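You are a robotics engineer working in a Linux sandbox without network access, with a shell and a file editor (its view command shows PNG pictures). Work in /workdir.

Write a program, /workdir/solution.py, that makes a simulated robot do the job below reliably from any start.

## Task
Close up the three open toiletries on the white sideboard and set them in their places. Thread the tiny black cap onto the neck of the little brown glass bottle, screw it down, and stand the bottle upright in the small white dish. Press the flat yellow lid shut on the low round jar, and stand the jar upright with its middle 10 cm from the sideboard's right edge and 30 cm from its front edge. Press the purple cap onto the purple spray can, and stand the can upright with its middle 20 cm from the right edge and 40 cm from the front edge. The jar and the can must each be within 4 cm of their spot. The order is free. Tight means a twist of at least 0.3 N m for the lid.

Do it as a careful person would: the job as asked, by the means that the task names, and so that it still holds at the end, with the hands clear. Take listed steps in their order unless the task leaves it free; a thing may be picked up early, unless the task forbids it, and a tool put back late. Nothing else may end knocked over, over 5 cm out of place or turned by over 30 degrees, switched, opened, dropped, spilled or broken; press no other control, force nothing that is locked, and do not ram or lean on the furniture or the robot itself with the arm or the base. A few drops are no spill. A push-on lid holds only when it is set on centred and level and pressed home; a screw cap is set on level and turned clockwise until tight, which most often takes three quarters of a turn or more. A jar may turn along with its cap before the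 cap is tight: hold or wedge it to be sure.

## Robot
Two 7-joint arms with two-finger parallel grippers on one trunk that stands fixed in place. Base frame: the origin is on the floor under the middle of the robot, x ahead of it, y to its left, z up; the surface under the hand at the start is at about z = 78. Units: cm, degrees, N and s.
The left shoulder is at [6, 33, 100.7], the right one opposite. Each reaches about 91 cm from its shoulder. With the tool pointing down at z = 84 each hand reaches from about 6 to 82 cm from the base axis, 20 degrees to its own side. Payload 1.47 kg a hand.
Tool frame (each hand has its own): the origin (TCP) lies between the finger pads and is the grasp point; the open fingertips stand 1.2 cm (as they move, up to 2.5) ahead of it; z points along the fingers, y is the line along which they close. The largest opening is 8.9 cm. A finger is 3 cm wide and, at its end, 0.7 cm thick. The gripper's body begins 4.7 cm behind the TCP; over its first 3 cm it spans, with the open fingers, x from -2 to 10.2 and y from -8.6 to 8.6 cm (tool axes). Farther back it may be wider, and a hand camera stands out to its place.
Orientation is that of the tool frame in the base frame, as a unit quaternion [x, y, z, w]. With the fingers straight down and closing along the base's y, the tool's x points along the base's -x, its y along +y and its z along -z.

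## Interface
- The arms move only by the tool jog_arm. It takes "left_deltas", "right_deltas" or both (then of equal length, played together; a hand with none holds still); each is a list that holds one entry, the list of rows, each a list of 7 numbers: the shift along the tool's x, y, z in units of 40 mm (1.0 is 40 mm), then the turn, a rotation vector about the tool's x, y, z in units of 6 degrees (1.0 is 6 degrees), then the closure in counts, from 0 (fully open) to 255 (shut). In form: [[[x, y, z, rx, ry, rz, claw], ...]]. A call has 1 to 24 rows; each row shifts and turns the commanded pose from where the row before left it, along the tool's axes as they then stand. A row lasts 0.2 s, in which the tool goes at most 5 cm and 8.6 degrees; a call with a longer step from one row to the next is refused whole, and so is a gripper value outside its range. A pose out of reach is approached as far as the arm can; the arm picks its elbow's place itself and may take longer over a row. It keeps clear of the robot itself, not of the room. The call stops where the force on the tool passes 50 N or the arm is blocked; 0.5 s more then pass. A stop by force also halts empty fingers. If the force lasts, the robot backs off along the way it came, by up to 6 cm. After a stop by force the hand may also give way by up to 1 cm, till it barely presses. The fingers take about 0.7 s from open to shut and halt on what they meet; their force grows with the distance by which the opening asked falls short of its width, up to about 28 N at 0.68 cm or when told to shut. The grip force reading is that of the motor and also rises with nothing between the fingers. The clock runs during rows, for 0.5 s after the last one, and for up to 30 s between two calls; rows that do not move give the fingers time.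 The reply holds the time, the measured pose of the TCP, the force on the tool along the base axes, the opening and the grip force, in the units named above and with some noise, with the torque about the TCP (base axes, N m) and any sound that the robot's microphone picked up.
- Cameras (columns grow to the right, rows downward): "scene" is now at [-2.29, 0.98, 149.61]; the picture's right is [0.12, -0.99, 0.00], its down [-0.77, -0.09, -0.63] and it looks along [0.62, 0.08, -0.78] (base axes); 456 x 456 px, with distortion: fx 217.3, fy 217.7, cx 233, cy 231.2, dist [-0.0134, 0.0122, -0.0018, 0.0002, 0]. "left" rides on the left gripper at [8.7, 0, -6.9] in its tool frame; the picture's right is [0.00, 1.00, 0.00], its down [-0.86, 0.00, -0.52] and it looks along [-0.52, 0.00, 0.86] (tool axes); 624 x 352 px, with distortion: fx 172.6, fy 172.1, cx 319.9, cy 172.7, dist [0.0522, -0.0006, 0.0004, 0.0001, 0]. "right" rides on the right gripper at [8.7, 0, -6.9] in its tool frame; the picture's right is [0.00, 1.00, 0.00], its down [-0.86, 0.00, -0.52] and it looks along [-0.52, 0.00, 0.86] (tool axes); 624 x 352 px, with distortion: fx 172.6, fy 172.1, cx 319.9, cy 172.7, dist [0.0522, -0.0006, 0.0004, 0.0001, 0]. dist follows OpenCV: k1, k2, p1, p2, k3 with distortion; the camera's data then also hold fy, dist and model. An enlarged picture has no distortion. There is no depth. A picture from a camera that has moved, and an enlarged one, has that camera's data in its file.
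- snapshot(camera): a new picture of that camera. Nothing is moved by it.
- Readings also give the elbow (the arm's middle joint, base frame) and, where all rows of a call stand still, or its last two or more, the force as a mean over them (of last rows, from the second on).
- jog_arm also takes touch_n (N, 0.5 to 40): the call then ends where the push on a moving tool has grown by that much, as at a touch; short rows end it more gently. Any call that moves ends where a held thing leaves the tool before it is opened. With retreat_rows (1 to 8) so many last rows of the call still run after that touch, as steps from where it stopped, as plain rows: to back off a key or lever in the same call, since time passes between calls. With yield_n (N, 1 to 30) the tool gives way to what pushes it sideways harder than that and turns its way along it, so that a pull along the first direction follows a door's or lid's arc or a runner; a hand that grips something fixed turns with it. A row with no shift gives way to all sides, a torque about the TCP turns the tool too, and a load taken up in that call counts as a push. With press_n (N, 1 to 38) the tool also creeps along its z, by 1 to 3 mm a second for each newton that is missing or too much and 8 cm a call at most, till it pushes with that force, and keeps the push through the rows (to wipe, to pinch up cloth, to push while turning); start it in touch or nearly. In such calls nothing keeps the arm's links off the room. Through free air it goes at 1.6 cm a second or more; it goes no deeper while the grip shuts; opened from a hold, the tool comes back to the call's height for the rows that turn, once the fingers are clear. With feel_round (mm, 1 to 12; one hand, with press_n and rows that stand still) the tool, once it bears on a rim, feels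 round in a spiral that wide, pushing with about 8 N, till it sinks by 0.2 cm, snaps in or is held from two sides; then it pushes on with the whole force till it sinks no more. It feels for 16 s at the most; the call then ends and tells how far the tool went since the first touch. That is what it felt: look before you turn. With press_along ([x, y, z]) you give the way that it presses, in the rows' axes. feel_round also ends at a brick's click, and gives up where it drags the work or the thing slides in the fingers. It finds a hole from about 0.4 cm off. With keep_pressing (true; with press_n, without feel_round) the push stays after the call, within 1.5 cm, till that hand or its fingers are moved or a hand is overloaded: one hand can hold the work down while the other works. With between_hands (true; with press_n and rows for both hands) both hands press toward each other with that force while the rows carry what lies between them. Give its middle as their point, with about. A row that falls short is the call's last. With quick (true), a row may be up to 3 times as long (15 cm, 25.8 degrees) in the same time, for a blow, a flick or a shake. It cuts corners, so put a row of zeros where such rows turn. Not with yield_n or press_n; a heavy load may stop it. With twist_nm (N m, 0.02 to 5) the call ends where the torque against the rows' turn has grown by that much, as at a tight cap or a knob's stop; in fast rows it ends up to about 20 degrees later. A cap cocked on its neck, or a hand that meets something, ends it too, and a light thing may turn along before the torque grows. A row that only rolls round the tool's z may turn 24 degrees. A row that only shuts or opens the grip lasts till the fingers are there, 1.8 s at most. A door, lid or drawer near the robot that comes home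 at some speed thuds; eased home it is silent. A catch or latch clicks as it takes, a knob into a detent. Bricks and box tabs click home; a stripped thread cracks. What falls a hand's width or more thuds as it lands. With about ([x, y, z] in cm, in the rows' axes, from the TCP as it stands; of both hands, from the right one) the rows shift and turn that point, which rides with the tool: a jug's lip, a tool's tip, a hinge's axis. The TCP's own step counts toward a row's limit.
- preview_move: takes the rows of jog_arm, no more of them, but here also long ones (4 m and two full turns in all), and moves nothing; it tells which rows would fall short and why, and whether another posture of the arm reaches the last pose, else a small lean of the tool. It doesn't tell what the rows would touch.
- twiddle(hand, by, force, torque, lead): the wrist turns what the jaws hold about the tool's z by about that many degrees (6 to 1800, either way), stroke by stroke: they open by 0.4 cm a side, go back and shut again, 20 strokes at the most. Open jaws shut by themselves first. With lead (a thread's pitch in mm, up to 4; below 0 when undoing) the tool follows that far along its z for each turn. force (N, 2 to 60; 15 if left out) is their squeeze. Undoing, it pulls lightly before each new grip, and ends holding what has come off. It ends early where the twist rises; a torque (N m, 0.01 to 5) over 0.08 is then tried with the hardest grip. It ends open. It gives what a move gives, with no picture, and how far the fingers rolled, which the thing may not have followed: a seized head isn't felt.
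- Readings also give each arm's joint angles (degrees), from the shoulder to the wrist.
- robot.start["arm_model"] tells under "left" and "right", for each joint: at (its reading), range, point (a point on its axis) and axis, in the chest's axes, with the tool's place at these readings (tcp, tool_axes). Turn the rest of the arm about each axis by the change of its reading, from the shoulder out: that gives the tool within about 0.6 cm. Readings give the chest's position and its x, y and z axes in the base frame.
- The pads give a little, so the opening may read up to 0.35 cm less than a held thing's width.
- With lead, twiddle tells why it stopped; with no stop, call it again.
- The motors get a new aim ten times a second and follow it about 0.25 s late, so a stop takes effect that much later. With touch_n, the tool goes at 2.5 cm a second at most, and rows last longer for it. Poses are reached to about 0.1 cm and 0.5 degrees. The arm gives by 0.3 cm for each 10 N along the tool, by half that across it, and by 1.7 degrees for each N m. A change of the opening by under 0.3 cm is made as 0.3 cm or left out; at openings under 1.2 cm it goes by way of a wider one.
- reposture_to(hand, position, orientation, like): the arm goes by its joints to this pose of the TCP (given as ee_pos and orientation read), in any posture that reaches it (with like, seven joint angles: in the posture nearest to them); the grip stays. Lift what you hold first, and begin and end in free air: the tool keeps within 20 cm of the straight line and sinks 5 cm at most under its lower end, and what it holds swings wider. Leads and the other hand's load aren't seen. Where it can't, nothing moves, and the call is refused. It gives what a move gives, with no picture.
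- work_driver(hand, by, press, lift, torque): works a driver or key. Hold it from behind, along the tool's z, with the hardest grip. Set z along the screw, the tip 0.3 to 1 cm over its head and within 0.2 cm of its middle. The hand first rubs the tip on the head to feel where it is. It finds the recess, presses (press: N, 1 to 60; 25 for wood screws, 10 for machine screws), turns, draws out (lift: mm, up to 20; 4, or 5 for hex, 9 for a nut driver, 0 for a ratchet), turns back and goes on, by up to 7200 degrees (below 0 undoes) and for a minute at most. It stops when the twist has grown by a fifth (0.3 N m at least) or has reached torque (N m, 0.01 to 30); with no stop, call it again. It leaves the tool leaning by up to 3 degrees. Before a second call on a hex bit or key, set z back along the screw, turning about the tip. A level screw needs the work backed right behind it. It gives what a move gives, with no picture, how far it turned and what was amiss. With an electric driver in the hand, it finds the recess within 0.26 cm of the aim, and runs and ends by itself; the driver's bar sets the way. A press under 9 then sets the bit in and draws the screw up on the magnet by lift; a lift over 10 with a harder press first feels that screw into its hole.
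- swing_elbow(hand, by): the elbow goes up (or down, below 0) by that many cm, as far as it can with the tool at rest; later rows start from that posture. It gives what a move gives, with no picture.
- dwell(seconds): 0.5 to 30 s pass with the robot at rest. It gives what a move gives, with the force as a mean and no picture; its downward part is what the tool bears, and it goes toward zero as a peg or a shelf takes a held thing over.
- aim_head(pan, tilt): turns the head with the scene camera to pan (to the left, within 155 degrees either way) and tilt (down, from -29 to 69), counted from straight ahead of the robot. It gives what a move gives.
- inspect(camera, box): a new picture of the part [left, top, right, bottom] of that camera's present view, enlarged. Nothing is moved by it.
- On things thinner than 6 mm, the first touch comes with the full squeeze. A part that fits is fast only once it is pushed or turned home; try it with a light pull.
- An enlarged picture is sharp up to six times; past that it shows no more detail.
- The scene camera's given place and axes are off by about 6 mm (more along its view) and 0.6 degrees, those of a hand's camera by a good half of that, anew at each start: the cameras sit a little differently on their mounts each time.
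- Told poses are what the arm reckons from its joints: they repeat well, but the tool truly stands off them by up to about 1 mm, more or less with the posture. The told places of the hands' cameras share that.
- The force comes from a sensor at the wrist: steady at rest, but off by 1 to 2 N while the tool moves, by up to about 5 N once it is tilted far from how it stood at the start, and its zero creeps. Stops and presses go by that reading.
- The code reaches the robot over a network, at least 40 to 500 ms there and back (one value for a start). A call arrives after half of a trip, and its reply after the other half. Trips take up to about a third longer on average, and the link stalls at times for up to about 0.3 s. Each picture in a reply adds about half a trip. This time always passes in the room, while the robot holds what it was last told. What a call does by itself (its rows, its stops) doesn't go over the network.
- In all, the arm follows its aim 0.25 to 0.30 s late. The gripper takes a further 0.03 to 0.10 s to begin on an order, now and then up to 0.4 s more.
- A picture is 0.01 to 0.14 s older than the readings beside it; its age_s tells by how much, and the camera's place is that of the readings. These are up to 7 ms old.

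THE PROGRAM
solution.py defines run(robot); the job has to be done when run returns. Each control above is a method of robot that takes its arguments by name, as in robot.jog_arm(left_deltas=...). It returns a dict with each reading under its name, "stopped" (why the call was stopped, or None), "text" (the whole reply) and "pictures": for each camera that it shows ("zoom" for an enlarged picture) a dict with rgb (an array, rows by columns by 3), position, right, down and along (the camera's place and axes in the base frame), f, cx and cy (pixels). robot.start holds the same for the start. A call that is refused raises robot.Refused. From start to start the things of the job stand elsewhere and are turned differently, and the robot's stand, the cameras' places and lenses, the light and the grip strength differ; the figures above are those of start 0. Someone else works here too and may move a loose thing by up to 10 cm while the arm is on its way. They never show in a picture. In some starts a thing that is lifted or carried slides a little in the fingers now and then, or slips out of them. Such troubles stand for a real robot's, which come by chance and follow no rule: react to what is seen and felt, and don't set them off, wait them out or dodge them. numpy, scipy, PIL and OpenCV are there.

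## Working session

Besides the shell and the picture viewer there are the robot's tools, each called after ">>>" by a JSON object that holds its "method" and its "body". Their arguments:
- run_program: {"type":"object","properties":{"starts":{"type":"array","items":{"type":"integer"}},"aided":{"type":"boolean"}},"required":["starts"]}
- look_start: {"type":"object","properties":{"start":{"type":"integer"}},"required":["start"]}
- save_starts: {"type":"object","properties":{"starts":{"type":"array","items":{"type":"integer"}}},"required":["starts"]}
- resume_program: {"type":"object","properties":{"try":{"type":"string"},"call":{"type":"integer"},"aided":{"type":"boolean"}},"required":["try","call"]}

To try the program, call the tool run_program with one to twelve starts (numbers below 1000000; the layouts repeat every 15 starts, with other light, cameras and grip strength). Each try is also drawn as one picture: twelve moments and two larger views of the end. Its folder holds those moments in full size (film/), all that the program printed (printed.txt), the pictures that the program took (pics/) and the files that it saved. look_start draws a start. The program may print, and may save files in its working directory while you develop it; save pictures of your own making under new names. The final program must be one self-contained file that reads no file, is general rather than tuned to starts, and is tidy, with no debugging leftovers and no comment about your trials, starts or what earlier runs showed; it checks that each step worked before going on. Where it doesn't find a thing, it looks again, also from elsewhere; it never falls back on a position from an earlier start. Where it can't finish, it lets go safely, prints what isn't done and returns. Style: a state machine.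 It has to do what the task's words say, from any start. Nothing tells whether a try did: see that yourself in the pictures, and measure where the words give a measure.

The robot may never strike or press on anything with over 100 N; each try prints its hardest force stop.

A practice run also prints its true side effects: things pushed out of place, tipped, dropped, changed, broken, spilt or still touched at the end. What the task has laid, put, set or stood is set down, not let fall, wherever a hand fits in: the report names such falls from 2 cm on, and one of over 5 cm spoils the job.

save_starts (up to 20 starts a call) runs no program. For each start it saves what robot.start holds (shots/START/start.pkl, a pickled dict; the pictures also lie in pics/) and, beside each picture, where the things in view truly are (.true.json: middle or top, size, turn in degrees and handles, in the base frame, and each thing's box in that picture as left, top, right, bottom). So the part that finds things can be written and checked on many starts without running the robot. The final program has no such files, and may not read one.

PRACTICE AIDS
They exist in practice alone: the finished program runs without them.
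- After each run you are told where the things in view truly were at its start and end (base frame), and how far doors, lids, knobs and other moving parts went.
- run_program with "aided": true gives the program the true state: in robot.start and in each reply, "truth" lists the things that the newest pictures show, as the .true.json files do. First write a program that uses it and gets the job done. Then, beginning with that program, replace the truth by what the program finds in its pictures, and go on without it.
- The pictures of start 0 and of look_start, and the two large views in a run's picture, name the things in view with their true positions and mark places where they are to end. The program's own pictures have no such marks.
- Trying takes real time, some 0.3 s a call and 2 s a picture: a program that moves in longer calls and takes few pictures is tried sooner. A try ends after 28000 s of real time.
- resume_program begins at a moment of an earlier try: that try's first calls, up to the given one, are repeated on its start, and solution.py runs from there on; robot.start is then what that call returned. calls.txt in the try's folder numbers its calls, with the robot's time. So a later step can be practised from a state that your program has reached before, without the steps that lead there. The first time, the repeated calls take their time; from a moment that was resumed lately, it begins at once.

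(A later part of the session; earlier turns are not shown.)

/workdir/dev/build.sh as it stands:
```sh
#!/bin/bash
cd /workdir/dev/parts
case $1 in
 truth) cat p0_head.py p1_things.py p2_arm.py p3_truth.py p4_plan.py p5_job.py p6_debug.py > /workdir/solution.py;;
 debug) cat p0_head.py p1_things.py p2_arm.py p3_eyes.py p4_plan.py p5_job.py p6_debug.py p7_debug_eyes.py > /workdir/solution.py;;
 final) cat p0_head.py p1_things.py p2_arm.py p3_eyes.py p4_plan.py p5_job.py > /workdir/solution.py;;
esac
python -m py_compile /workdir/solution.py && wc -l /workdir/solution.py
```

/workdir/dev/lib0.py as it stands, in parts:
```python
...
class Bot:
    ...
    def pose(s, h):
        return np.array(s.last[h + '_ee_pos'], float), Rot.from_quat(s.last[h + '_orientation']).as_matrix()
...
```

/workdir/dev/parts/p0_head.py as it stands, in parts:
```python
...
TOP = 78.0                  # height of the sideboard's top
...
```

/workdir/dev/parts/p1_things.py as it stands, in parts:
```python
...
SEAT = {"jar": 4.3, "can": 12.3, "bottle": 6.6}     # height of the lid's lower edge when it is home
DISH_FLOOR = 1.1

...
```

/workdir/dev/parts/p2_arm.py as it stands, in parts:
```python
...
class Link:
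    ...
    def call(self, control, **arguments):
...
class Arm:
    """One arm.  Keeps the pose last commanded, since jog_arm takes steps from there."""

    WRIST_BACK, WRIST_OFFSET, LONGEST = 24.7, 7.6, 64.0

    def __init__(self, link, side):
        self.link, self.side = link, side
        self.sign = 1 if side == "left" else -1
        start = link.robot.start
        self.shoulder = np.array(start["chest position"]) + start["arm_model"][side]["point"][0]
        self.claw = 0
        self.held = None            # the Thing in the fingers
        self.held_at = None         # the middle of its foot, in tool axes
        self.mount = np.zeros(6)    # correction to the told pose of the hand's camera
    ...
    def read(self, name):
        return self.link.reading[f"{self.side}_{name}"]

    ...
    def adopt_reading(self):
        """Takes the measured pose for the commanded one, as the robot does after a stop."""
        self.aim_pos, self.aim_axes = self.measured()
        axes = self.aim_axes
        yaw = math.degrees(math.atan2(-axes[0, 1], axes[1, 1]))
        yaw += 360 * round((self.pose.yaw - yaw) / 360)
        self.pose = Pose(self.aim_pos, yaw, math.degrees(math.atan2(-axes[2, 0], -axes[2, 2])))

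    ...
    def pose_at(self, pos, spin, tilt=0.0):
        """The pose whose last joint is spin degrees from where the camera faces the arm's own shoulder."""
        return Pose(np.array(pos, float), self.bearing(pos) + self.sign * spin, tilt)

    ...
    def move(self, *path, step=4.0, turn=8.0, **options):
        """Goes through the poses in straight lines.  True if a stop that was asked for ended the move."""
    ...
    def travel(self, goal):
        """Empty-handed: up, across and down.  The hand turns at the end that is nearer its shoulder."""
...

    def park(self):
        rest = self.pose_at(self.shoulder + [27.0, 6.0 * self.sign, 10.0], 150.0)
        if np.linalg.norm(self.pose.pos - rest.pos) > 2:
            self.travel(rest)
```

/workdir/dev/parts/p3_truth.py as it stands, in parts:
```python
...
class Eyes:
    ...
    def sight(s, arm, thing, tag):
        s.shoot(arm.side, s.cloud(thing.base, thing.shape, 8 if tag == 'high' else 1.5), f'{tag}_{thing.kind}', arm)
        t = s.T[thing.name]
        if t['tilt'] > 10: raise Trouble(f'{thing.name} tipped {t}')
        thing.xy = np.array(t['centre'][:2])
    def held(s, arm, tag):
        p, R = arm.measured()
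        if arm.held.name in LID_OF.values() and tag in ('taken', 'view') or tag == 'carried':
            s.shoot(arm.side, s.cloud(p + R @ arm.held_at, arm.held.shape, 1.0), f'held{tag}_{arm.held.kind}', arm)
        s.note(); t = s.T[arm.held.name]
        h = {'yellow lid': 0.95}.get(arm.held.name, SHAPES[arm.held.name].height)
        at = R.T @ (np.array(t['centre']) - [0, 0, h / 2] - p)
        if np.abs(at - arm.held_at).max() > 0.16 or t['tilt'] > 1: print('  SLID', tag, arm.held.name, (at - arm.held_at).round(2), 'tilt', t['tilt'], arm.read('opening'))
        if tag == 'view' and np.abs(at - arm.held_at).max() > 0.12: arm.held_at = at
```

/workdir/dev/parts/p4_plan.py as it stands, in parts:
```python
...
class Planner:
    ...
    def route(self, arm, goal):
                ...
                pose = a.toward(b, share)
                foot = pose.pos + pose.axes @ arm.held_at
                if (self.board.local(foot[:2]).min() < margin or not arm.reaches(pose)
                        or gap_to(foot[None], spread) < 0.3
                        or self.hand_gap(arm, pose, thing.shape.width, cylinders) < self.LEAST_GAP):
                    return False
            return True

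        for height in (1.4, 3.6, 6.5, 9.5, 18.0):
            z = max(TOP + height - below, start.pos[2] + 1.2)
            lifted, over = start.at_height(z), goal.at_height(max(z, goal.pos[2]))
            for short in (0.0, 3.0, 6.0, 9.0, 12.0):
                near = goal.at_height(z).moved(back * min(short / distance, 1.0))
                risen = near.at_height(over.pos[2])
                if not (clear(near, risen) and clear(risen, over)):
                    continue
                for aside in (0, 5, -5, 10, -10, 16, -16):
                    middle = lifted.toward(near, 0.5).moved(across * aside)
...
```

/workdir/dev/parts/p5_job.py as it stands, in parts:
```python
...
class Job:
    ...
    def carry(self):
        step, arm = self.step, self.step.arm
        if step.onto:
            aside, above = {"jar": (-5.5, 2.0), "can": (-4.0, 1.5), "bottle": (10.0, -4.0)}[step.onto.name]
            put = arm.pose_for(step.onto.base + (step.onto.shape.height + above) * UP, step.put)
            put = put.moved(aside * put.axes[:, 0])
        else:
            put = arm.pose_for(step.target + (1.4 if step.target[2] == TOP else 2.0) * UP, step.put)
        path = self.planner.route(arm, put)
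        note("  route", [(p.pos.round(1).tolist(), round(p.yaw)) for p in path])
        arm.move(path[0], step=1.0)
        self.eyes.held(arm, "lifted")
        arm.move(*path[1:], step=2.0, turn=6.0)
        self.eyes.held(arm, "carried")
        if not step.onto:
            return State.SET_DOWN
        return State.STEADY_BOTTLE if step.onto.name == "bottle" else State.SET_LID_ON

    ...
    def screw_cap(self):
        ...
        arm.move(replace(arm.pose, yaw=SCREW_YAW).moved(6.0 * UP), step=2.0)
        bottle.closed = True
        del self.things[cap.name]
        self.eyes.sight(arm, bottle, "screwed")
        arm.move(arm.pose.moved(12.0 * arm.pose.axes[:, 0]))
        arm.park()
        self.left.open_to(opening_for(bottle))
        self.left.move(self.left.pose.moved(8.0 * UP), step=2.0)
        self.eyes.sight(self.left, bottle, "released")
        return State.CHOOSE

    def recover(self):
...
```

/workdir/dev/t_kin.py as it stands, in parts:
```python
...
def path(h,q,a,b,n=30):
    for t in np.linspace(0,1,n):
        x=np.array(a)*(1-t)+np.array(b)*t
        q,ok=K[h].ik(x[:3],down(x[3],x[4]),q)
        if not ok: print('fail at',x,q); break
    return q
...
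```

```bash
cd /workdir && grep -n "^@" runs/014_start8/log.txt | cut -c1-250; awk '/STEP closed can/,/STEP yellow/' runs/014_start8/log.txt | grep -v "joints allow" | cut -c1-330 | tail -n 24; tail -n 7 runs/014_start0/log.txt | cut -c1-500;  grep "^@" runs/014_start0/log.txt | tail -2
```

```text
80:@ STEP purple cap left take [46.  20.  81.4] 117 0.0 put [55.8 16.6 93.7] 162 t=94.4
99:@   route [([46.0, 20.0, 91.0], 117), ([47.6, 19.4, 91.0], 139), ([49.1, 18.9, 91.0], 162), ([49.1, 18.9, 98.4], 162), ([51.9, 17.9, 98.4], 162), ([51.9, 17.9, 98.4], 162)]
121:@   lid rests at [0.05 0.04 0.07]
125:@   press 15 [ 0.09 -0.01 -0.04]  snap [0.2, 0.1, 0.7]
133:@ STEP closed can right take [55.5 16.3 91.1] -135 -25.0 put [ 74.5 -10.1  91.1] -162 t=136.4
154:@   route [([55.5, 16.3, 92.8], -135), ([61.0, 0.2, 92.8], -148), ([74.6, -10.1, 92.8], -162), ([74.6, -10.1, 92.8], -162), ([74.6, -10.1, 92.8], -162), ([74.6, -10.1, 92.8], -162)]
165:@   down at [-0.06  0.28  1.71]
173:@ STEP yellow lid right take [ 46. -10.  80.] -150 0.0 put [58.8 -6.8 84.3] -154 t=169.4
192:@   route [([46.0, -10.0, 81.4], -150), ([48.5, -9.8, 81.4], -152), ([51.0, -9.5, 81.4], -154), ([51.0, -9.5, 86.9], -154), ([53.9, -9.2, 86.9], -154), ([53.9, -9.2, 86.9], -154)]
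211:@   lid rests at [ 0.16 -0.05  0.61]
215:@   press 15 [ 0.16 -0.05 -0.79]  snap [-3.2, -0.9, 11.7]
223:@ STEP closed jar right take [59.1 -6.8 82.4] -154 0.0 put [ 64.8 -20.   82.4] -168 t=205.5
241:@   route [([59.1, -6.8, 83.8], -154), ([57.3, -15.4, 83.8], -161), ([64.8, -20.0, 83.8], -168), ([64.8, -20.0, 83.8], -168), ([64.8, -20.0, 83.8], -168), ([64.8, -20.0, 83.8], -168)]
252:@   down at [0.01 0.04 0.01]
260:@ STEP bottle left take [64.1 10.3 83.1] 159 0.0 put [55.8  0.  83.1] 146 t=229.9
281:@   route [([64.1, 10.3, 84.5], 159), ([59.9, 5.2, 84.5], 153), ([55.7, 0.1, 84.5], 146), ([55.7, 0.1, 84.5], 146), ([55.7, 0.1, 84.5], 146), ([55.7, 0.1, 84.5], 146)]
292:@   down at [-0.16  0.08  0.26]
300:@ STEP black cap right take [47.   5.  80.8] -167 0.0 put [55.6  0.1 87.4] -270 t=260.7
322:@   route [([47.0, 5.0, 82.1], -167), ([47.0, -4.9, 82.1], -270), ([55.6, -9.8, 82.1], -270), ([55.6, -9.8, 84.7], -270), ([55.6, -9.8, 84.7], -270), ([55.6, -9.8, 84.7], -270)]
363:@   lid rests at [-0.09  0.02  1.31]
367:@   feel None [-0.13 -0.15  0.2 ]
377:@   stroke 30 [0.   0.   0.04] [-0.08, -0.01, 0.02] [-1.1, -0.1, 9.7] False  snap                                                             
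393:@   stroke 90 [0.   0.   0.04] [-0.08, 0.0, 0.02] [0.3, 0.8, -0.3] False  snap                                                                  
409:@   stroke 150 [0.   0.   0.04] [-0.03, -0.06, 0.01] [0.5, -0.2, 1.2] False  snap                                                                       
425:@   stroke 210 [0.   0.   0.04] [0.06, 0.02, 0.01] [0.8, 1.5, 0.2] False  snap                                                                            
441:@   stroke 260 [-0.1  -0.2  -0.32] [0.0, 0.02, -0.08] [1.0, 1.0, -0.1] True  snap                                                                                 
462:@ STEP closed bottle left take [55.2  0.2 83.2] 146 -25.0 put [76.8 17.  84.3] 167 t=397.9
480:@   route [([55.2, 0.2, 84.7], 146), ([62.4, 5.9, 84.7], 157), ([69.6, 11.5, 84.7], 167), ([69.6, 11.5, 86.4], 167), ([76.7, 17.0, 86.4], 167), ([76.7, 17.0, 86.4], 167)]
491:@   down at [ 0.09 -0.31 -0.27]
    {'stopped': None, 'time_s': 146.1, 'ee_pos': [55.46, 16.57, 100.24], 'wrist_force': [-0.1, 0.4, 1.4], 'ft_torque': [-0.13, 0.06, -0.02], 'opening': 7.2, 'grip_force': 0.0, 'joint angles': [16.1, 32.2, 38.5, 83.2, -27.0, 47.3, 15.2]}
#61 inspect {'camera': 'right', 'box': [156, 29, 489, 352]}
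#62 jog_arm {'right_deltas': '1 rows sum [-0.06, 0.0, 0.13, 0.0, 0.0, 0.0] claw 48'}
    {'stopped': None, 'time_s': 148.1, 'ee_pos': [55.48, 16.5, 100.09], 'wrist_force': [-0.4, 0.4, 0.9], 'ft_torque': [-0.12, 0.01, -0.03], 'opening': 7.2, 'grip_force': 0.1, 'joint angles': [16.1, 32.1, 38.4, 83.5, -27.2, 47.0, 15.2]}
#63 inspect {'camera': 'right', 'box': [260, 144, 382, 262]}
#64 jog_arm {'right_deltas': '18 rows sum [-3.72, 0.0, 7.98, 0.0, 0.0, 0.0] claw 48', 'touch_n': 5}
    {'stopped': None, 'time_s': 153.6, 'ee_pos': [55.41, 16.53, 91.28], 'wrist_force': [-0.3, 0.5, 0.9], 'ft_torque': [-0.13, 0.02, -0.02], 'opening': 7.2, 'grip_force': 0.0, 'joint angles': [17.8, 36.5, 33.8, 90.7, -31.9, 35.5, 19.2]}
#65 jog_arm {'right_deltas': '1 rows sum [0.0, 0.0, 0.0, 0.0, 0.0, 0.0] claw 255'}
    {'stopped': None, 'time_s': 155.6, 'ee_pos': [55.46, 16.5, 91.37], 'wrist_force': [-0.2, 0.2, 1.1], 'mean force': [-0.23, 0.21, 1.11], 'ft_torque': [-0.12, 0.03, -0.02], 'opening': 4.76, 'grip_force': 27.7, 'joint angles': [17.8, 36.5, 33.8, 90.6, -31.8, 35.6, 19.2]}
@   route [([55.5, 16.3, 92.8], -135), ([61.0, 0.2, 92.8], -148), ([74.6, -10.1, 92.8], -162), ([74.6, -10.1, 92.8], -162), ([74.6, -10.1, 92.8], -162), ([74.6, -10.1, 92.8], -162)]
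#66 jog_arm {'right_deltas': '2 rows sum [0.72, 0.0, -1.55, 0.0, 0.0, 0.0] claw 255'}
    {'stopped': None, 'time_s': 157.9, 'ee_pos': [55.46, 16.5, 93.08], 'wrist_force': [-0.6, 0.5, 2.7], 'ft_torque': [-0.17, -0.04, -0.04], 'opening': 4.8, 'grip_force': 27.3, 'joint angles': [16.1, 35.9, 36.5, 89.5, -32.5, 38.1, 19.3]}
#67 jog_arm {'right_deltas': '18 rows sum [1.64, 31.07, 0.76, -11.16, -0.0, 23.93] claw 255'}
    {'stopped': None, 'time_s': 162.6, 'ee_pos': [74.48, -9.78, 93.09], 'wrist_force': [-1.6, 1.1, 4.8], 'ft_torque': [-0.06, 0.18, -0.02], 'opening': 4.8, 'grip_force': 27.4, 'joint angles': [-1.7, 38.3, 27.2, 82.3, -24.2, 39.2, 13.5]}
#68 inspect {'camera': 'right', 'box': [210, 156, 427, 352]}
#69 jog_arm {'right_deltas': '9 rows sum [-0.93, 0.0, 1.99, 0.0, 0.0, 0.0] claw 255', 'touch_n': 3}
    {'stopped': "stopped in row 3 (right hand): the force on the tool changed by as much as was asked; the commanded pose now lies on the row's line, as far along as the tool got", 'time_s': 165.0, 'ee_pos': [74.51, -9.8, 93.08], 'wrist_force': [-0.2, 1.0, 1.8], 'ft_torque': [-0.1, 0.05, -0.02], 'opening': 4.8, 'grip_force': 27.
@   down at [-0.06  0.28  1.71]
#70 jog_arm {'right_deltas': '1 rows sum [0.0, 0.0, 0.0, 0.0, 0.0, 0.0] claw 48'}
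    {'stopped': None, 'time_s': 167.3, 'ee_pos': [74.62, -9.88, 93.2], 'wrist_force': [-0.3, 0.6, 0.7], 'mean force': [-0.2, 0.59, 0.94], 'ft_torque': [-0.12, 0.02, -0.03], 'opening': 7.2, 'grip_force': 0.0, 'joint angles': [-1.6, 38.3, 27.0, 82.0, -24.1, 39.4, 13.3]}
#71 jog_arm {'right_deltas': '5 rows sum [3.74, -0.01, -7.97, -0.37, -0.0, -0.17] claw 48'}
    {'stopped': None, 'time_s': 169.4, 'ee_pos': [74.53, -9.77, 101.95], 'wrist_force': [-0.1, 0.5, 0.8], 'ft_torque': [-0.12, 0.04, -0.03], 'opening': 7.2, 'grip_force': 0.0, 'joint angles': [-0.7, 34.6, 28.4, 73.4, -21.1, 50.9, 10.6]}
#72 inspect {'camera': 'right', 'box': [274, 152, 371, 247]}
@ STEP yellow lid right take [ 46. -10.  80.] -150 0.0 put [58.8 -6.8 84.3] -154 t=169.4
    left joints allow a turn about the tool's z of: [130.0, -300.0]
#200 jog_arm {'left_deltas': '22 rows sum [16.2, -26.28, 20.18, 18.16, -0.0, -12.72] claw 255'}
    {'stopped': None, 'time_s': 360.8, 'ee_pos': [83.33, 13.34, 85.82], 'wrist_force': [1.2, 0.3, 0.3], 'ft_torque': [-0.02, 0.15, -0.08], 'opening': 3.13, 'grip_force': 28.5, 'joint angles': [175.2, -83.9, -95.7, 49.7, 61.3, -45.7, -132.2]}
    left hand out of reach, approached as far as the arm can: row 19 (row 19: joint 1 at its end (1 is at the shoulder); short by 0.5 cm and 0.0 degrees) | left joints allow a turn about the tool's z of: [50.0, -310.0]
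#201 jog_arm {'right_deltas': '1 rows sum [0.0, 0.0, 0.0, 0.0, 0.0, 0.0] claw 0'}
    {'stopped': None, 'time_s': 362.1, 'ee_pos': [33.27, -39.1, 110.74], 'wrist_force': [0.0, -0.2, 0.5], 'mean force': [0.09, -0.27, 0.4], 'ft_torque': [0.05, 0.0, 0.0], 'opening': 8.87, 'grip_force': 0.1, 'joint angles': [3.9, -38.7, -10.6, 126.7, -6.5, 91.5, -22.2]}
    right joints allow a turn about the tool's z of: [290.0, -240.0]
@ STEP closed bottle left take [54.8  0.4 82.9] 146 -55.0 put [88.6 16.2 84. ] 168 t=342.8
@   route [([54.8, 0.4, 84.3], 146), ([67.6, 6.4, 84.3], 157), ([80.3, 12.4, 84.3], 168), ([80.3, 12.4, 86.0], 168), ([88.5, 16.2, 86.0], 168), ([88.5, 16.2, 86.0], 168)]
```

```bash
cd /workdir && cat > dev/jt.py <<'EOF'
import sys,re,ast
side=sys.argv[2]; on=False; cur=None
for l in open(sys.argv[1]+'/log.txt'):
    if l.startswith('@ STEP'): print(l.strip()); 
    if l.startswith('#'): cur=l
    if l.startswith("    {'") and side+'_deltas' in cur or l.startswith("    {'") and f"'hand': '{side}'" in cur:
        d=ast.literal_eval(l.strip())
        n=int(cur.split()[0][1:])
        if int(sys.argv[3])<=n<=int(sys.argv[4]) and 'sum [0.0, 0.0, 0.0, 0.0, 0.0, 0.0]' not in cur: print(n,d['time_s'],d['ee_pos'],d['joint angles'])
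EOF
python dev/jt.py runs/014_start0 left 100 200; python - <<'EOF'
import pickle
s=pickle.load(open('/workdir/shots/0/start.pkl','rb'))
print(s['arm_model']['left']['range'],s['arm_model']['right']['range'])
EOF
```

```text
@ STEP yellow lid right take [ 46. -10.  80.] -150 0.0 put [ 59.4 -11.3  84.3] -158 t=77.5
@ STEP closed jar right take [ 59.5 -11.3  82.4] -158 0.0 put [ 64.8 -20.   82.4] -168 t=104.4
@ STEP can left take [46.3 27.9 90.1] 173 0.0 put [46.8 30.  90.1] 176 t=122.6
@ STEP purple cap left take [46.  20.  81.4] 117 0.0 put [46.8 30.  93.7] 176 t=145.3
100 172.4 [46.89, 30.02, 93.9] [17.8, -9.7, -13.2, 132.0, -2.3, 57.5, 2.0]
101 173.7 [46.93, 30.02, 93.85] [17.8, -9.6, -13.2, 132.0, -2.3, 57.4, 2.0]
102 178.1 [46.95, 30.03, 93.7] [17.7, -9.7, -12.9, 132.4, -2.8, 56.8, 2.4]
104 180.9 [46.9, 30.02, 100.97] [17.4, -13.1, -12.2, 123.4, -2.6, 69.5, 2.4]
@ STEP closed can right take [46.6 29.7 91.1] -123 -25.0 put [ 74.5 -10.1  91.1] -162 t=180.9
106 183.1 [33.0, 39.07, 110.7] [14.2, -40.7, -16.9, 126.7, -10.7, 92.8, -16.9]
@ STEP bottle left take [59.1  6.8 83.1] 154 0.0 put [55.8  0.  83.1] 146 t=212.1
124 221.8 [58.96, 6.79, 100.13] [28.3, 23.3, -2.6, 80.7, 1.1, 76.1, -0.7]
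126 224.1 [58.94, 6.68, 91.59] [28.2, 25.8, -2.2, 91.0, 1.1, 63.2, -0.6]
128 228.4 [58.88, 6.67, 83.16] [29.5, 31.7, -3.6, 96.5, 2.5, 52.0, -1.5]
130 230.6 [58.95, 6.66, 84.72] [29.4, 30.3, -3.6, 95.8, 2.3, 53.9, -1.4]
131 232.1 [55.54, -0.03, 84.73] [34.2, 31.0, -0.6, 94.7, 0.5, 54.4, -0.1]
133 234.8 [55.52, -0.06, 83.17] [34.1, 32.3, -0.5, 95.4, 0.5, 52.4, -0.1]
135 237.6 [55.5, 0.03, 91.54] [33.8, 26.6, -0.2, 89.9, 0.3, 63.6, 0.1]
@ STEP black cap right take [47.   5.  80.8] -167 0.0 put [55.6 -0.1 87.4] -270 t=237.6
137 242.0 [33.27, 39.2, 110.66] [13.3, -39.9, -16.5, 126.4, -10.4, 92.4, -17.8]
150 266.2 [55.63, 1.08, 93.55] [127.1, -79.9, -97.9, 120.3, 7.1, 24.0, -96.7]
151 267.1 [55.7, 1.09, 90.5] [128.0, -82.7, -100.7, 119.5, 5.8, 23.5, -99.2]
153 271.3 [55.62, 1.05, 82.42] [130.0, -90.3, -107.4, 115.8, 2.4, 23.4, -105.5]
190 342.8 [55.62, 1.1, 90.4] [128.0, -83.2, -100.7, 119.1, 4.1, 24.4, -98.0]
@ STEP closed bottle left take [54.8  0.4 82.9] 146 -55.0 put [88.6 16.2 84. ] 168 t=342.8
193 347.2 [54.87, 0.38, 99.97] [150.9, -11.3, -104.8, 132.0, 54.6, -18.5, -56.0]
195 348.8 [54.83, 0.4, 91.35] [160.7, -33.5, -112.5, 134.9, 41.3, -38.7, -55.8]
197 353.3 [54.79, 0.53, 82.91] [166.6, -50.8, -121.1, 133.9, 28.2, -50.9, -55.1]
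199 356.3 [54.74, 0.5, 84.2] [165.8, -48.2, -119.6, 134.4, 30.3, -49.4, -55.2]
200 360.8 [83.33, 13.34, 85.82] [175.2, -83.9, -95.7, 49.7, 61.3, -45.7, -132.2]
[[-175.0, 175.0], [-116.0, 118.0], [-175.0, 175.0], [-3.0, 181.0], [-175.0, 175.0], [-95.0, 178.0], [-175.0, 175.0]] [[-175.0, 175.0], [-116.0, 118.0], [-175.0, 175.0], [-3.0, 181.0], [-175.0, 175.0], [-95.0, 178.0], [-175.0, 175.0]]
```

```bash
cd /workdir && cat dev/kin.py; python dev/jt.py runs/014_start0 right 1 200 | awk 'NR%2==0' | cut -c1-110
```

```text
def axis_turn(a, t):
    K = np.array([[0, -a[2], a[1]], [a[2], 0, -a[0]], [-a[1], a[0], 0]])
    return np.eye(3) + math.sin(t) * K + (1 - math.cos(t)) * K @ K

class Kin:
    def __init__(s, start, h):
        m = start['arm_model'][h]
        s.at = np.array(m['at']); s.lim = np.array(m['range'])
        s.origin = np.array(start['chest position'])
        s.pt = np.array(m['point']) + s.origin
        s.ax = np.array(m['axis']); s.ax /= np.linalg.norm(s.ax, axis=1)[:, None]
        s.tcp = np.array(m['tcp']) + s.origin
        s.R = Rot.from_matrix(np.array(m['tool_axes']).T).as_matrix()
    def fk(s, q):
        R = np.eye(3); t = np.zeros(3); P = []; A = []
        for p, a, d in zip(s.pt, s.ax, np.radians(q - s.at)):
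            P.append(R @ p + t); A.append(R @ a)
            M = axis_turn(a, d)
            t = t + R @ (p - M @ p); R = R @ M
        return R @ s.tcp + t, R @ s.R, np.array(P), np.array(A)
    def ik(s, p, R, q, it=60, pull=None):
        q = np.array(q, float)
        for i in range(it):
            p0, R0, P, A = s.fk(q)
            e = np.r_[(p - p0) / 30, Rot.from_matrix(R @ R0.T).as_rotvec()]
            if np.abs(e).max() < 1e-3: return q, True
            J = np.vstack([np.cross(A, p0 - P).T / 30, A.T])
            dq = J.T @ np.linalg.solve(J @ J.T + 1e-3 * np.eye(6), e)
            dq *= min(1, 0.3 / np.abs(dq).max())
            q = np.clip(q + np.degrees(dq), s.lim[:, 0], s.lim[:, 1])
        return q, False
3 12.3 [32.96, -39.04, 110.71] [-5.3, -38.7, -4.7, 127.2, -2.9, 91.2, -26.4]
24 56.7 [45.93, -9.97, 99.93] [37.8, -2.7, -7.6, 114.5, -0.4, 68.3, 0.5]
28 62.4 [45.98, -9.98, 84.99] [32.4, 7.9, -2.5, 128.2, 0.7, 43.9, 119.5]
32 70.4 [45.96, -9.94, 85.0] [19.2, 7.9, 10.9, 128.5, -2.2, 43.5, -118.4]
35 77.5 [33.01, -39.01, 110.73] [-24.8, -38.7, 7.6, 127.0, 5.0, 91.5, -35.8]
37 81.7 [45.94, -10.06, 99.99] [-14.2, -3.8, 42.9, 114.5, 2.8, 68.4, -2.2]
41 87.0 [45.99, -10.02, 79.94] [-9.8, 18.4, 39.6, 129.4, -19.0, 38.0, 13.7]
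45 92.7 [54.28, -13.41, 86.85] [-11.8, 19.8, 36.6, 113.0, -14.8, 51.8, 10.5]
50 96.0 [59.32, -11.36, 85.41] [-5.8, 30.9, 32.9, 99.6, -19.9, 55.2, 13.0]
52 102.2 [59.42, -11.31, 84.28] [-6.6, 32.5, 33.9, 99.8, -21.8, 54.1, 14.1]
@ STEP closed jar right take [ 59.5 -11.3  82.4] -158 0.0 put [ 64.8 -20.   82.4] -168 t=104.4
59 109.5 [59.42, -11.35, 88.07] [-7.3, 29.6, 35.2, 97.4, -19.0, 59.2, 12.2]
63 115.7 [59.38, -11.38, 83.95] [-6.1, 32.6, 33.1, 99.9, -21.0, 53.8, 13.5]
66 120.2 [64.7, -20.06, 82.5] [-10.0, 37.5, 27.7, 93.0, -19.9, 54.7, 11.9]
@ STEP can left take [46.3 27.9 90.1] 173 0.0 put [46.8 30.  90.1] 176 t=122.6
@ STEP purple cap left take [46.  20.  81.4] 117 0.0 put [46.8 30.  93.7] 176 t=145.3
108 189.5 [46.54, 29.8, 100.15] [33.5, 44.7, 40.4, 64.5, -34.0, 55.5, 15.3]
112 196.0 [46.38, 29.86, 91.12] [32.0, 48.4, 38.5, 73.6, -39.0, 44.2, 20.0]
115 205.2 [72.8, -6.46, 92.63] [-1.9, 38.7, 31.2, 83.9, -29.0, 39.0, 16.8]
118 209.2 [74.29, -9.92, 91.17] [-4.7, 40.1, 30.9, 84.0, -30.4, 37.6, 17.7]
@ STEP bottle left take [59.1  6.8 83.1] 154 0.0 put [55.8  0.  83.1] 146 t=212.1
@ STEP black cap right take [47.   5.  80.8] -167 0.0 put [55.6 -0.1 87.4] -270 t=237.6
141 249.1 [47.23, 4.91, 85.43] [-3.6, 37.8, 55.6, 102.3, -35.7, 59.7, 53.2]
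146 254.7 [47.21, 4.94, 82.46] [-1.6, 39.9, 52.5, 103.3, -37.6, 56.3, 54.3]
155 275.2 [55.8, -0.46, 92.54] [3.6, 31.2, 38.2, 88.5, -20.3, 67.4, 135.9]
159 279.4 [55.82, -0.41, 88.88] [4.3, 33.2, 36.6, 91.4, -21.6, 62.6, 136.7]
162 288.1 [55.58, -0.33, 87.75] [5.0, 33.2, 35.5, 93.1, -21.4, 60.3, 136.9]
165 294.6 [55.67, -0.31, 87.68] [2.3, 34.9, 39.4, 92.2, -24.4, 61.7, 108.2]
168 301.1 [55.49, -0.29, 87.65] [10.4, 31.6, 28.5, 93.0, -16.7, 59.8, 163.9]
172 306.6 [55.61, -0.28, 87.7] [2.7, 34.5, 38.8, 92.6, -24.1, 61.2, 108.3]
175 313.7 [55.56, -0.33, 87.8] [2.7, 34.3, 38.6, 92.6, -23.5, 61.4, 108.0]
178 319.6 [55.51, -0.29, 87.73] [11.0, 31.2, 27.6, 93.2, -16.0, 59.4, 163.4]
182 325.1 [55.61, -0.32, 87.84] [3.2, 34.0, 37.9, 92.7, -23.0, 61.1, 107.7]
185 331.8 [55.48, -0.33, 93.82] [7.5, 28.5, 33.0, 88.2, -16.1, 67.8, 133.0]
188 340.2 [33.26, -38.99, 110.71] [4.0, -38.7, -10.5, 126.7, -6.5, 91.5, -22.1]
```

```bash
cd /workdir && python - <<'EOF'
p='dev/parts/p2_arm.py'; s=open(p).read()
a=s.index('    def park(self')
s=s[:a]+'''    def park(self):
        """Goes out of the way, and into the plain posture if the elbow has wandered."""
        rest = self.pose_at(self.shoulder + [27.0, 6.0 * self.sign, 10.0], 180.0)
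        if np.linalg.norm(self.pose.pos - rest.pos) > 2:
            self.travel(rest)
        if np.abs(np.array(self.read("joint angles")) - self.PLAIN_POSTURE).max() > 45:
            self.link.call("reposture_to", hand=self.side, position=rest.pos.tolist(), like=self.PLAIN_POSTURE,
                           orientation=Rotation.from_matrix(rest.axes).as_quat().tolist())
            self.pose = rest
            self.adopt_reading()

'''
s=s.replace("    WRIST_BACK, WRIST_OFFSET, LONGEST = 24.7, 7.6, 64.0\n","    WRIST_BACK, WRIST_OFFSET, LONGEST = 24.7, 7.6, 64.0\n    PLAIN_POSTURE = [0.0, -39.0, 0.0, 127.0, 0.0, 91.0, 0.0]\n")
open(p,'w').write(s)
p='dev/parts/p5_job.py'; s=open(p).read()
s=s.replace('''        self.eyes.sight(self.left, bottle, "released")
''','''        self.eyes.sight(self.left, bottle, "released")
        self.left.park()
''')
open(p,'w').write(s)
p='dev/parts/p1_things.py'; s=open(p).read()
s=s.replace("DISH_FLOOR = 1.1","DISH_FLOOR = 0.8")
open(p,'w').write(s)
p='dev/parts/p4_plan.py'; s=open(p).read()
s=s.replace("for height in (1.4, 3.6, 6.5, 9.5, 18.0):","for height in (3.0, 6.5, 9.5, 18.0):").replace("start.pos[2] + 1.2)","start.pos[2] + 2.5)")
open(p,'w').write(s)
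p='dev/parts/p5_job.py'; s=open(p).read()
s=s.replace("(1.4 if step.target[2] == TOP else 2.0)","(3.0 if step.target[2] == TOP else 4.0)")
s=s.replace("        arm.move(path[0], step=1.0)\n","        arm.move(path[0], step=1.0)\n        arm.link.call('dwell', seconds=0.5)\n")
open(p,'w').write(s)
p='dev/parts/p3_truth.py'; s=open(p).read()
s=s.replace("or tag == 'carried':","or tag in ('carried', 'lifted'):")
open(p,'w').write(s)
EOF
dev/build.sh truth
```

```text
851 /workdir/solution.py
```

>>> {"method": "run_program", "body": {"starts": [0,9,10,11,12,13,14,16,17,18,23,30], "aided": true}}

```text
start 0: the program ran to its end; ended at 411 s after 230 calls; force stops 0; side effects: none; picture: runs/015_start0/film.png
truly, at the start (base frame, cm): oil dropper bottle middle [59.1, 6.8, 82.0], turned 58.0 degrees; trinket dish middle [89.4, 16.0, 79.2], turned -151.0 degrees; body butter jar middle [59.4, -11.3, 80.5], turned 25.0 degrees; white sideboard top top [68.0, 45.0, 78.0], turned -90.0 degrees; hair spray can middle [46.3, 27.9, 85.7], turned 94.0 degrees; lid middle [46.0, -10.0, 78.5], turned -90.0 degrees; lid middle [47.0, 5.0, 78.9], turned -90.0 degrees; lid middle [46.0, 20.0, 80.1], turned -90.0 degrees
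truly, at the end (base frame, cm): oil dropper bottle middle [89.4, 16.0, 82.8], turned 68.0 degrees; trinket dish middle [89.4, 16.0, 79.2], turned -151.0 degrees; body butter jar middle [64.7, -20.0, 80.5], turned 15.0 degrees; white sideboard top top [68.0, 45.0, 78.0], turned -90.0 degrees; hair spray can middle [74.8, -9.9, 85.7], turned 59.0 degrees; tail comb middle [39.5, -57.0, 75.9], turned -82.0 degrees
truly, parts that move: sideboard right door turns from 0 (shut) to 88 (open) degrees: 0 at the start, 0 to 0 on the way, 0 at the end; sideboard top drawer slides from 0 (shut) to 400 (open) mm: 0 at the start, 0 to 0 on the way, 0 at the end
  SLID carried black cap [ 0.02 -0.01 -0.3 ] tilt 0 2.31
  SLID view black cap [ 0.02  0.04 -0.35] tilt 0 2.31
done 410.5

start 9: the program ran to its end; ended at 382 s after 210 calls; force stops 0; side effects: none; picture: runs/015_start9/film.png
truly, at the start (base frame, cm): oil dropper bottle middle [62.6, -11.6, 82.0], turned 81.0 degrees; trinket dish middle [75.8, 14.8, 79.2], turned -86.0 degrees; body butter jar middle [51.4, -12.6, 80.5], turned -97.0 degrees; white sideboard top top [63.0, 45.0, 78.0], turned -90.0 degrees; hair spray can middle [47.9, 4.4, 85.7], turned -146.0 degrees; lid middle [41.0, 20.0, 80.1], turned -90.0 degrees; lid middle [42.0, 5.0, 78.9], turned -90.0 degrees; lid middle [41.0, -10.0, 78.5], turned -90.0 degrees
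truly, at the end (base frame, cm): oil dropper bottle middle [75.9, 14.4, 82.8], turned 65.0 degrees; trinket dish middle [75.8, 14.8, 79.2], turned -86.0 degrees; body butter jar middle [59.8, -20.0, 80.5], turned -92.0 degrees; white sideboard top top [63.0, 45.0, 78.0], turned -90.0 degrees; hair spray can middle [69.9, -9.9, 85.7], turned -168.0 degrees; tail comb middle [34.5, -57.0, 75.9], turned -82.0 degrees; lid middle [59.8, -20.0, 82.8], turned -79.0 degrees
truly, parts that move: sideboard right door turns from 0 (shut) to 88 (open) degrees: 0 at the start, 0 to 0 on the way, 0 at the end; sideboard top drawer slides from 0 (shut) to 400 (open) mm: 0 at the start, 0 to 0 on the way, 0 at the end
done 381.4

start 10: the program ran to its end; ended at 396 s after 224 calls; force stops 0; side effects: none; picture: runs/015_start10/film.png
truly, at the start (base frame, cm): oil dropper bottle middle [52.8, -11.6, 82.0], turned -91.0 degrees; trinket dish middle [80.9, -14.1, 79.2], turned 164.0 degrees; body butter jar middle [48.4, -22.4, 80.5], turned -103.0 degrees; white sideboard top top [58.0, 35.0, 78.0], turned -90.0 degrees; hair spray can middle [41.4, 24.4, 85.7], turned 50.0 degrees; lid middle [36.0, 10.0, 80.1], turned -90.0 degrees; lid middle [36.0, -20.0, 78.5], turned -90.0 degrees; lid middle [37.0, -5.0, 78.9], turned -90.0 degrees
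truly, at the end (base frame, cm): oil dropper bottle middle [80.9, -13.8, 82.8], turned -102.0 degrees; trinket dish middle [80.9, -14.1, 79.2], turned 164.0 degrees; body butter jar middle [54.7, -30.1, 80.5], turned -114.0 degrees; white sideboard top top [58.0, 35.0, 78.0], turned -90.0 degrees; hair spray can middle [64.9, -20.0, 85.7], turned 4.0 degrees; lid middle [54.7, -30.1, 82.8], turned -110.0 degrees; lid middle [64.9, -20.0, 92.4], turned -113.0 degrees; hairbrush middle [61.3, 38.6, 79.6], turned 9.0 degrees
truly, parts that move: sideboard right door turns from 0 (shut) to 88 (open) degrees: 0 at the start, 0 to 0 on the way, 0 at the end; sideboard top drawer slides from 0 (shut) to 400 (open) mm: 0 at the start, 0 to 0 on the way, 0 at the end
done 394.8

start 11: the program ran to its end; ended at 381 s after 215 calls; force stops 0; side effects: none; picture: runs/015_start11/film.png
truly, at the start (base frame, cm): oil dropper bottle middle [56.9, -22.3, 82.0], turned 148.0 degrees; trinket dish middle [82.3, -12.1, 79.2], turned -22.0 degrees; body butter jar middle [47.4, -17.1, 80.5], turned -107.0 degrees; white sideboard top top [58.0, 35.0, 78.0], turned -90.0 degrees; hair spray can middle [45.7, 16.3, 85.7], turned -168.0 degrees; lid middle [36.0, 10.0, 80.1], turned -90.0 degrees; lid middle [36.0, -20.0, 78.5], turned -90.0 degrees; lid middle [37.0, -5.0, 78.9], turned -90.0 degrees; hairbrush middle [62.4, 24.0, 79.6], turned 1.0 degrees; hair clump middle [69.6, 24.2, 81.4]
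truly, at the end (base frame, cm): oil dropper bottle middle [82.3, -11.7, 82.8], turned 63.0 degrees; trinket dish middle [82.3, -12.1, 79.2], turned -22.0 degrees; body butter jar middle [54.8, -30.0, 80.5], turned 145.0 degrees; white sideboard top top [58.0, 35.0, 78.0], turned -90.0 degrees; hair spray can middle [64.7, -20.0, 85.7], turned 153.0 degrees; lid middle [54.8, -30.0, 82.8], turned 160.0 degrees; lid middle [64.7, -20.0, 92.4], turned -129.0 degrees; hairbrush middle [61.3, 38.6, 79.6], turned 9.0 degrees
truly, parts that move: sideboard right door turns from 0 (shut) to 88 (open) degrees: 0 at the start, 0 to 0 on the way, 0 at the end; sideboard top drawer slides from 0 (shut) to 400 (open) mm: 0 at the start, 0 to 0 on the way, 0 at the end
done 380.4

start 12: the program ran to its end; ended at 333 s after 199 calls; force stops 0; side effects: none; picture: runs/015_start12/film.png
truly, at the start (base frame, cm): oil dropper bottle middle [29.7, 1.4, 82.0], turned -19.0 degrees; trinket dish middle [84.3, 20.9, 79.2], turned -145.0 degrees; body butter jar middle [47.5, -12.6, 80.5], turned -135.0 degrees; white sideboard top top [58.0, 45.0, 78.0], turned -90.0 degrees; hair spray can middle [39.3, -1.2, 85.7], turned 42.0 degrees; lid middle [36.0, -10.0, 78.5], turned -90.0 degrees; lid middle [37.0, 5.0, 78.9], turned -90.0 degrees; lid middle [36.0, 20.0, 80.1], turned -90.0 degrees
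truly, at the end (base frame, cm): oil dropper bottle middle [84.6, 20.2, 82.8], turned -8.0 degrees; trinket dish middle [84.3, 20.9, 79.2], turned -145.0 degrees; body butter jar middle [54.6, -20.0, 80.5], turned -145.0 degrees; white sideboard top top [58.0, 45.0, 78.0], turned -90.0 degrees; hair spray can middle [64.9, -9.9, 85.7], turned 20.0 degrees; lid middle [54.6, -20.0, 82.8], turned -112.0 degrees; tail comb middle [29.5, -57.0, 75.9], turned -82.0 degrees
truly, parts that move: sideboard top drawer slides from 0 (shut) to 400 (open) mm: 0 at the start, 0 to 0 on the way, 0 at the end; sideboard right door turns from 0 (shut) to 88 (open) degrees: 0 at the start, 0 to 0 on the way, 0 at the end
done 332.2

start 13: the program ran to its end; ended at 375 s after 227 calls; force stops 0; side effects: roller dish was pushed out of place; picture: runs/015_start13/film.png
truly, at the start (base frame, cm): oil dropper bottle middle [59.0, -2.7, 82.0], turned -79.0 degrees; trinket dish middle [74.7, 8.9, 79.2], turned 140.0 degrees; body butter jar middle [56.0, -13.3, 80.5], turned -47.0 degrees; white sideboard top top [63.0, 40.0, 78.0], turned -90.0 degrees; hair spray can middle [62.5, 21.6, 85.7], turned 88.0 degrees; lid middle [41.0, 15.0, 80.1], turned -90.0 degrees; lid middle [42.0, 0.0, 78.9], turned -90.0 degrees; lid middle [41.0, -15.0, 78.5], turned -90.0 degrees
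truly, at the end (base frame, cm): oil dropper bottle middle [74.5, 8.6, 82.0], turned -65.0 degrees; trinket dish middle [80.3, 13.0, 79.2], turned 141.0 degrees; body butter jar middle [59.8, -25.0, 80.5], turned -61.0 degrees; white sideboard top top [63.0, 40.0, 78.0], turned -90.0 degrees; hair spray can middle [69.9, -14.9, 85.7], turned 60.0 degrees; lid middle [59.8, -25.0, 82.8], turned -110.0 degrees; tail comb middle [34.5, -62.0, 75.9], turned -82.0 degrees
truly, parts that move: sideboard right door turns from 0 (shut) to 88 (open) degrees: 0 at the start, 0 to 0 on the way, 0 at the end; sideboard top drawer slides from 0 (shut) to 400 (open) mm: 0 at the start, 0 to 0 on the way, 0 at the end
  SLID carried can [-0.2   0.    0.19] tilt 0 4.75
  SLID lifted bottle [-0.51 -0.03  1.06] tilt 1 3.07
  SLID carried bottle [-0.77  0.03  1.04] tilt 2 3.07
done 374.3

start 14: the program ran to its end; ended at 375 s after 209 calls; force stops 0; side effects: none; picture: runs/015_start14/film.png
truly, at the start (base frame, cm): oil dropper bottle middle [66.9, -5.6, 82.0], turned -27.0 degrees; trinket dish middle [79.0, 21.6, 79.2], turned -59.0 degrees; body butter jar middle [56.9, -12.0, 80.5], turned -13.0 degrees; white sideboard top top [68.0, 45.0, 78.0], turned -90.0 degrees; hair spray can middle [66.8, 11.0, 85.7], turned -148.0 degrees; lid middle [46.0, 20.0, 80.1], turned -90.0 degrees; lid middle [47.0, 5.0, 78.9], turned -90.0 degrees; lid middle [46.0, -10.0, 78.5], turned -90.0 degrees
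truly, at the end (base frame, cm): oil dropper bottle middle [79.4, 21.1, 82.8], turned 7.0 degrees; trinket dish middle [79.0, 21.6, 79.2], turned -59.0 degrees; body butter jar middle [64.7, -20.1, 80.5], turned 7.0 degrees; white sideboard top top [68.0, 45.0, 78.0], turned -90.0 degrees; hair spray can middle [74.8, -9.9, 85.7], turned -166.0 degrees; tail comb middle [39.5, -57.0, 75.9], turned -82.0 degrees
truly, parts that move: sideboard right door turns from 0 (shut) to 88 (open) degrees: 0 at the start, 0 to 0 on the way, 0 at the end; sideboard top drawer slides from 0 (shut) to 400 (open) mm: 0 at the start, 0 to 0 on the way, 0 at the end
  SLID lifted bottle [-0.08  0.04  0.17] tilt 0 3.13
done 374.2

start 16: the program ran to its end; ended at 382 s after 215 calls; force stops 0; side effects: none; picture: runs/015_start16/film.png
truly, at the start (base frame, cm): oil dropper bottle middle [73.1, -14.4, 82.0], turned -65.0 degrees; trinket dish middle [77.6, 1.2, 79.2], turned -102.0 degrees; body butter jar middle [65.3, -13.2, 80.5], turned 26.0 degrees; white sideboard top top [73.0, 40.0, 78.0], turned -90.0 degrees; hair spray can middle [46.4, 23.3, 85.7], turned -162.0 degrees; lid middle [51.0, 15.0, 80.1], turned -90.0 degrees; lid middle [51.0, -15.0, 78.5], turned -90.0 degrees; lid middle [52.0, 0.0, 78.9], turned -90.0 degrees
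truly, at the end (base frame, cm): oil dropper bottle middle [78.0, 0.9, 82.8], turned -68.0 degrees; trinket dish middle [77.6, 1.2, 79.2], turned -102.0 degrees; body butter jar middle [69.8, -25.0, 80.5], turned 15.0 degrees; white sideboard top top [73.0, 40.0, 78.0], turned -90.0 degrees; hair spray can middle [79.9, -15.1, 85.7], turned 163.0 degrees
truly, parts that move: sideboard right door turns from 0 (shut) to 88 (open) degrees: 0 at the start, 0 to 0 on the way, 0 at the end; sideboard top drawer slides from 0 (shut) to 400 (open) mm: 0 at the start, 0 to 0 on the way, 0 at the end
done 381.2

start 17: the program ran to its end; ended at 385 s after 213 calls; force stops 0; side effects: none; picture: runs/015_start17/film.png
truly, at the start (base frame, cm): oil dropper bottle middle [47.6, 14.9, 82.0], turned 150.0 degrees; trinket dish middle [71.7, 17.1, 79.2], turned -165.0 degrees; body butter jar middle [54.8, -6.7, 80.5], turned -125.0 degrees; white sideboard top top [63.0, 45.0, 78.0], turned -90.0 degrees; hair spray can middle [56.4, 22.6, 85.7], turned 94.0 degrees; lid middle [41.0, 20.0, 80.1], turned -90.0 degrees; lid middle [42.0, 5.0, 78.9], turned -90.0 degrees; lid middle [41.0, -10.0, 78.5], turned -90.0 degrees
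truly, at the end (base frame, cm): oil dropper bottle middle [71.6, 16.9, 82.8], turned -179.0 degrees; trinket dish middle [71.7, 17.1, 79.2], turned -165.0 degrees; body butter jar middle [59.6, -20.0, 80.5], turned -139.0 degrees; white sideboard top top [63.0, 45.0, 78.0], turned -90.0 degrees; hair spray can middle [69.6, -9.7, 85.7], turned 70.0 degrees; tail comb middle [34.5, -57.0, 75.9], turned -82.0 degrees; lid middle [59.6, -20.0, 82.8], turned -110.0 degrees
truly, parts that move: sideboard right door turns from 0 (shut) to 88 (open) degrees: 0 at the start, 0 to 0 on the way, 0 at the end; sideboard top drawer slides from 0 (shut) to 400 (open) mm: 0 at the start, 0 to 0 on the way, 0 at the end
  SLID lifted can [-1.31 -0.07  2.81] tilt 1 4.72
  SLID carried can [-1.38 -0.14  2.81] tilt 1 4.72
  SLID carried bottle [-0.26 -0.02  0.36] tilt 0 3.07
done 384.2

start 18: the program ran to its end; ended at 366 s after 213 calls; force stops 0; side effects: none; picture: runs/015_start18/film.png
truly, at the start (base frame, cm): oil dropper bottle middle [61.0, 6.1, 82.0], turned -155.0 degrees; trinket dish middle [77.3, -4.3, 79.2], turned 4.0 degrees; body butter jar middle [62.5, -17.6, 80.5], turned -180.0 degrees; white sideboard top top [73.0, 40.0, 78.0], turned -90.0 degrees; hair spray can middle [52.3, 24.2, 85.7], turned 50.0 degrees; lid middle [51.0, 15.0, 80.1], turned -90.0 degrees; lid middle [51.0, -15.0, 78.5], turned -90.0 degrees; lid middle [52.0, 0.0, 78.9], turned -90.0 degrees
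truly, at the end (base frame, cm): oil dropper bottle middle [77.4, -4.3, 82.8], turned -172.0 degrees; trinket dish middle [77.3, -4.3, 79.2], turned 4.0 degrees; body butter jar middle [69.7, -25.1, 80.5], turned 172.0 degrees; white sideboard top top [73.0, 40.0, 78.0], turned -90.0 degrees; hair spray can middle [79.9, -15.1, 85.7], turned 13.0 degrees
truly, parts that move: sideboard right door turns from 0 (shut) to 88 (open) degrees: 0 at the start, 0 to 0 on the way, 0 at the end; sideboard top drawer slides from 0 (shut) to 400 (open) mm: 0 at the start, 0 to 0 on the way, 0 at the end
  SLID carried black cap [-0.   -0.04 -0.27] tilt 0 2.32
  SLID view black cap [-0.01 -0.03 -0.25] tilt 0 2.32
done 366.0

start 23: the program ran to its end; ended at 355 s after 203 calls; force stops 0; side effects: essential oil is still touched; picture: runs/015_start23/film.png
truly, at the start (base frame, cm): oil dropper bottle middle [64.1, 10.3, 82.0], turned 26.0 degrees; trinket dish middle [77.2, 16.9, 79.2], turned -20.0 degrees; body butter jar middle [58.8, -6.8, 80.5], turned 60.0 degrees; white sideboard top top [68.0, 45.0, 78.0], turned -90.0 degrees; hair spray can middle [55.8, 16.6, 85.7], turned 164.0 degrees; lid middle [46.0, 20.0, 80.1], turned -90.0 degrees; lid middle [47.0, 5.0, 78.9], turned -90.0 degrees; lid middle [46.0, -10.0, 78.5], turned -90.0 degrees
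truly, at the end (base frame, cm): oil dropper bottle middle [77.4, 16.3, 87.9], turned 33.0 degrees; trinket dish middle [77.2, 16.9, 79.2], turned -20.0 degrees; body butter jar middle [64.8, -20.0, 80.5], turned 46.0 degrees; hair spray can middle [75.1, -9.9, 85.7], turned 138.0 degrees; lid middle [77.4, 16.3, 91.4], turned -73.0 degrees; hair clump middle [79.6, 34.2, 81.4]; hairbrush middle [72.4, 34.0, 79.6], turned 1.0 degrees; lid middle [75.1, -9.9, 92.4], turned -72.0 degrees; hair clump middle [78.5, 49.8, 81.6]; hairbrush middle [71.3, 48.6, 79.6], turned 9.0 degrees; lid middle [64.8, -20.0, 82.8], turned -108.0 degrees; tail comb middle [39.5, -57.0, 75.9], turned -82.0 degrees; sideboard top drawer middle [54.2, 45.2, 64.0], slid to 0.0 (shut 0.0, open 40.0)
truly, parts that move: sideboard right door turns from 0 (shut) to 88 (open) degrees: 0 at the start, 0 to 0 on the way, 0 at the end; sideboard top drawer slides from 0 (shut) to 400 (open) mm: 0 at the start, 0 to 0 on the way, 0 at the end
CARRY: the left arm did not get there: it fell short

start 30: the program ran to its end; ended at 407 s after 228 calls; force stops 0; side effects: none; picture: runs/015_start30/film.png
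truly, at the start (base frame, cm): oil dropper bottle middle [59.1, 6.8, 82.0], turned 58.0 degrees; trinket dish middle [89.4, 16.0, 79.2], turned -151.0 degrees; body butter jar middle [59.4, -11.3, 80.5], turned 25.0 degrees; white sideboard top top [68.0, 45.0, 78.0], turned -90.0 degrees; hair spray can middle [46.3, 27.9, 85.7], turned 94.0 degrees; lid middle [46.0, 20.0, 80.1], turned -90.0 degrees; lid middle [46.0, -10.0, 78.5], turned -90.0 degrees; lid middle [47.0, 5.0, 78.9], turned -90.0 degrees
truly, at the end (base frame, cm): oil dropper bottle middle [89.5, 15.4, 82.8], turned 68.0 degrees; trinket dish middle [89.4, 16.0, 79.2], turned -151.0 degrees; body butter jar middle [64.8, -20.1, 80.5], turned 15.0 degrees; white sideboard top top [68.0, 45.0, 78.0], turned -90.0 degrees; hair spray can middle [74.9, -10.0, 85.7], turned 58.0 degrees; tail comb middle [39.5, -57.0, 75.9], turned -82.0 degrees
truly, parts that move: sideboard right door turns from 0 (shut) to 88 (open) degrees: 0 at the start, 0 to 0 on the way, 0 at the end; sideboard top drawer slides from 0 (shut) to 400 (open) mm: 0 at the start, 0 to 0 on the way, 0 at the end
  SLID lifted can [ 0.17  0.06 -0.05] tilt 0 4.8
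done 406.2
```

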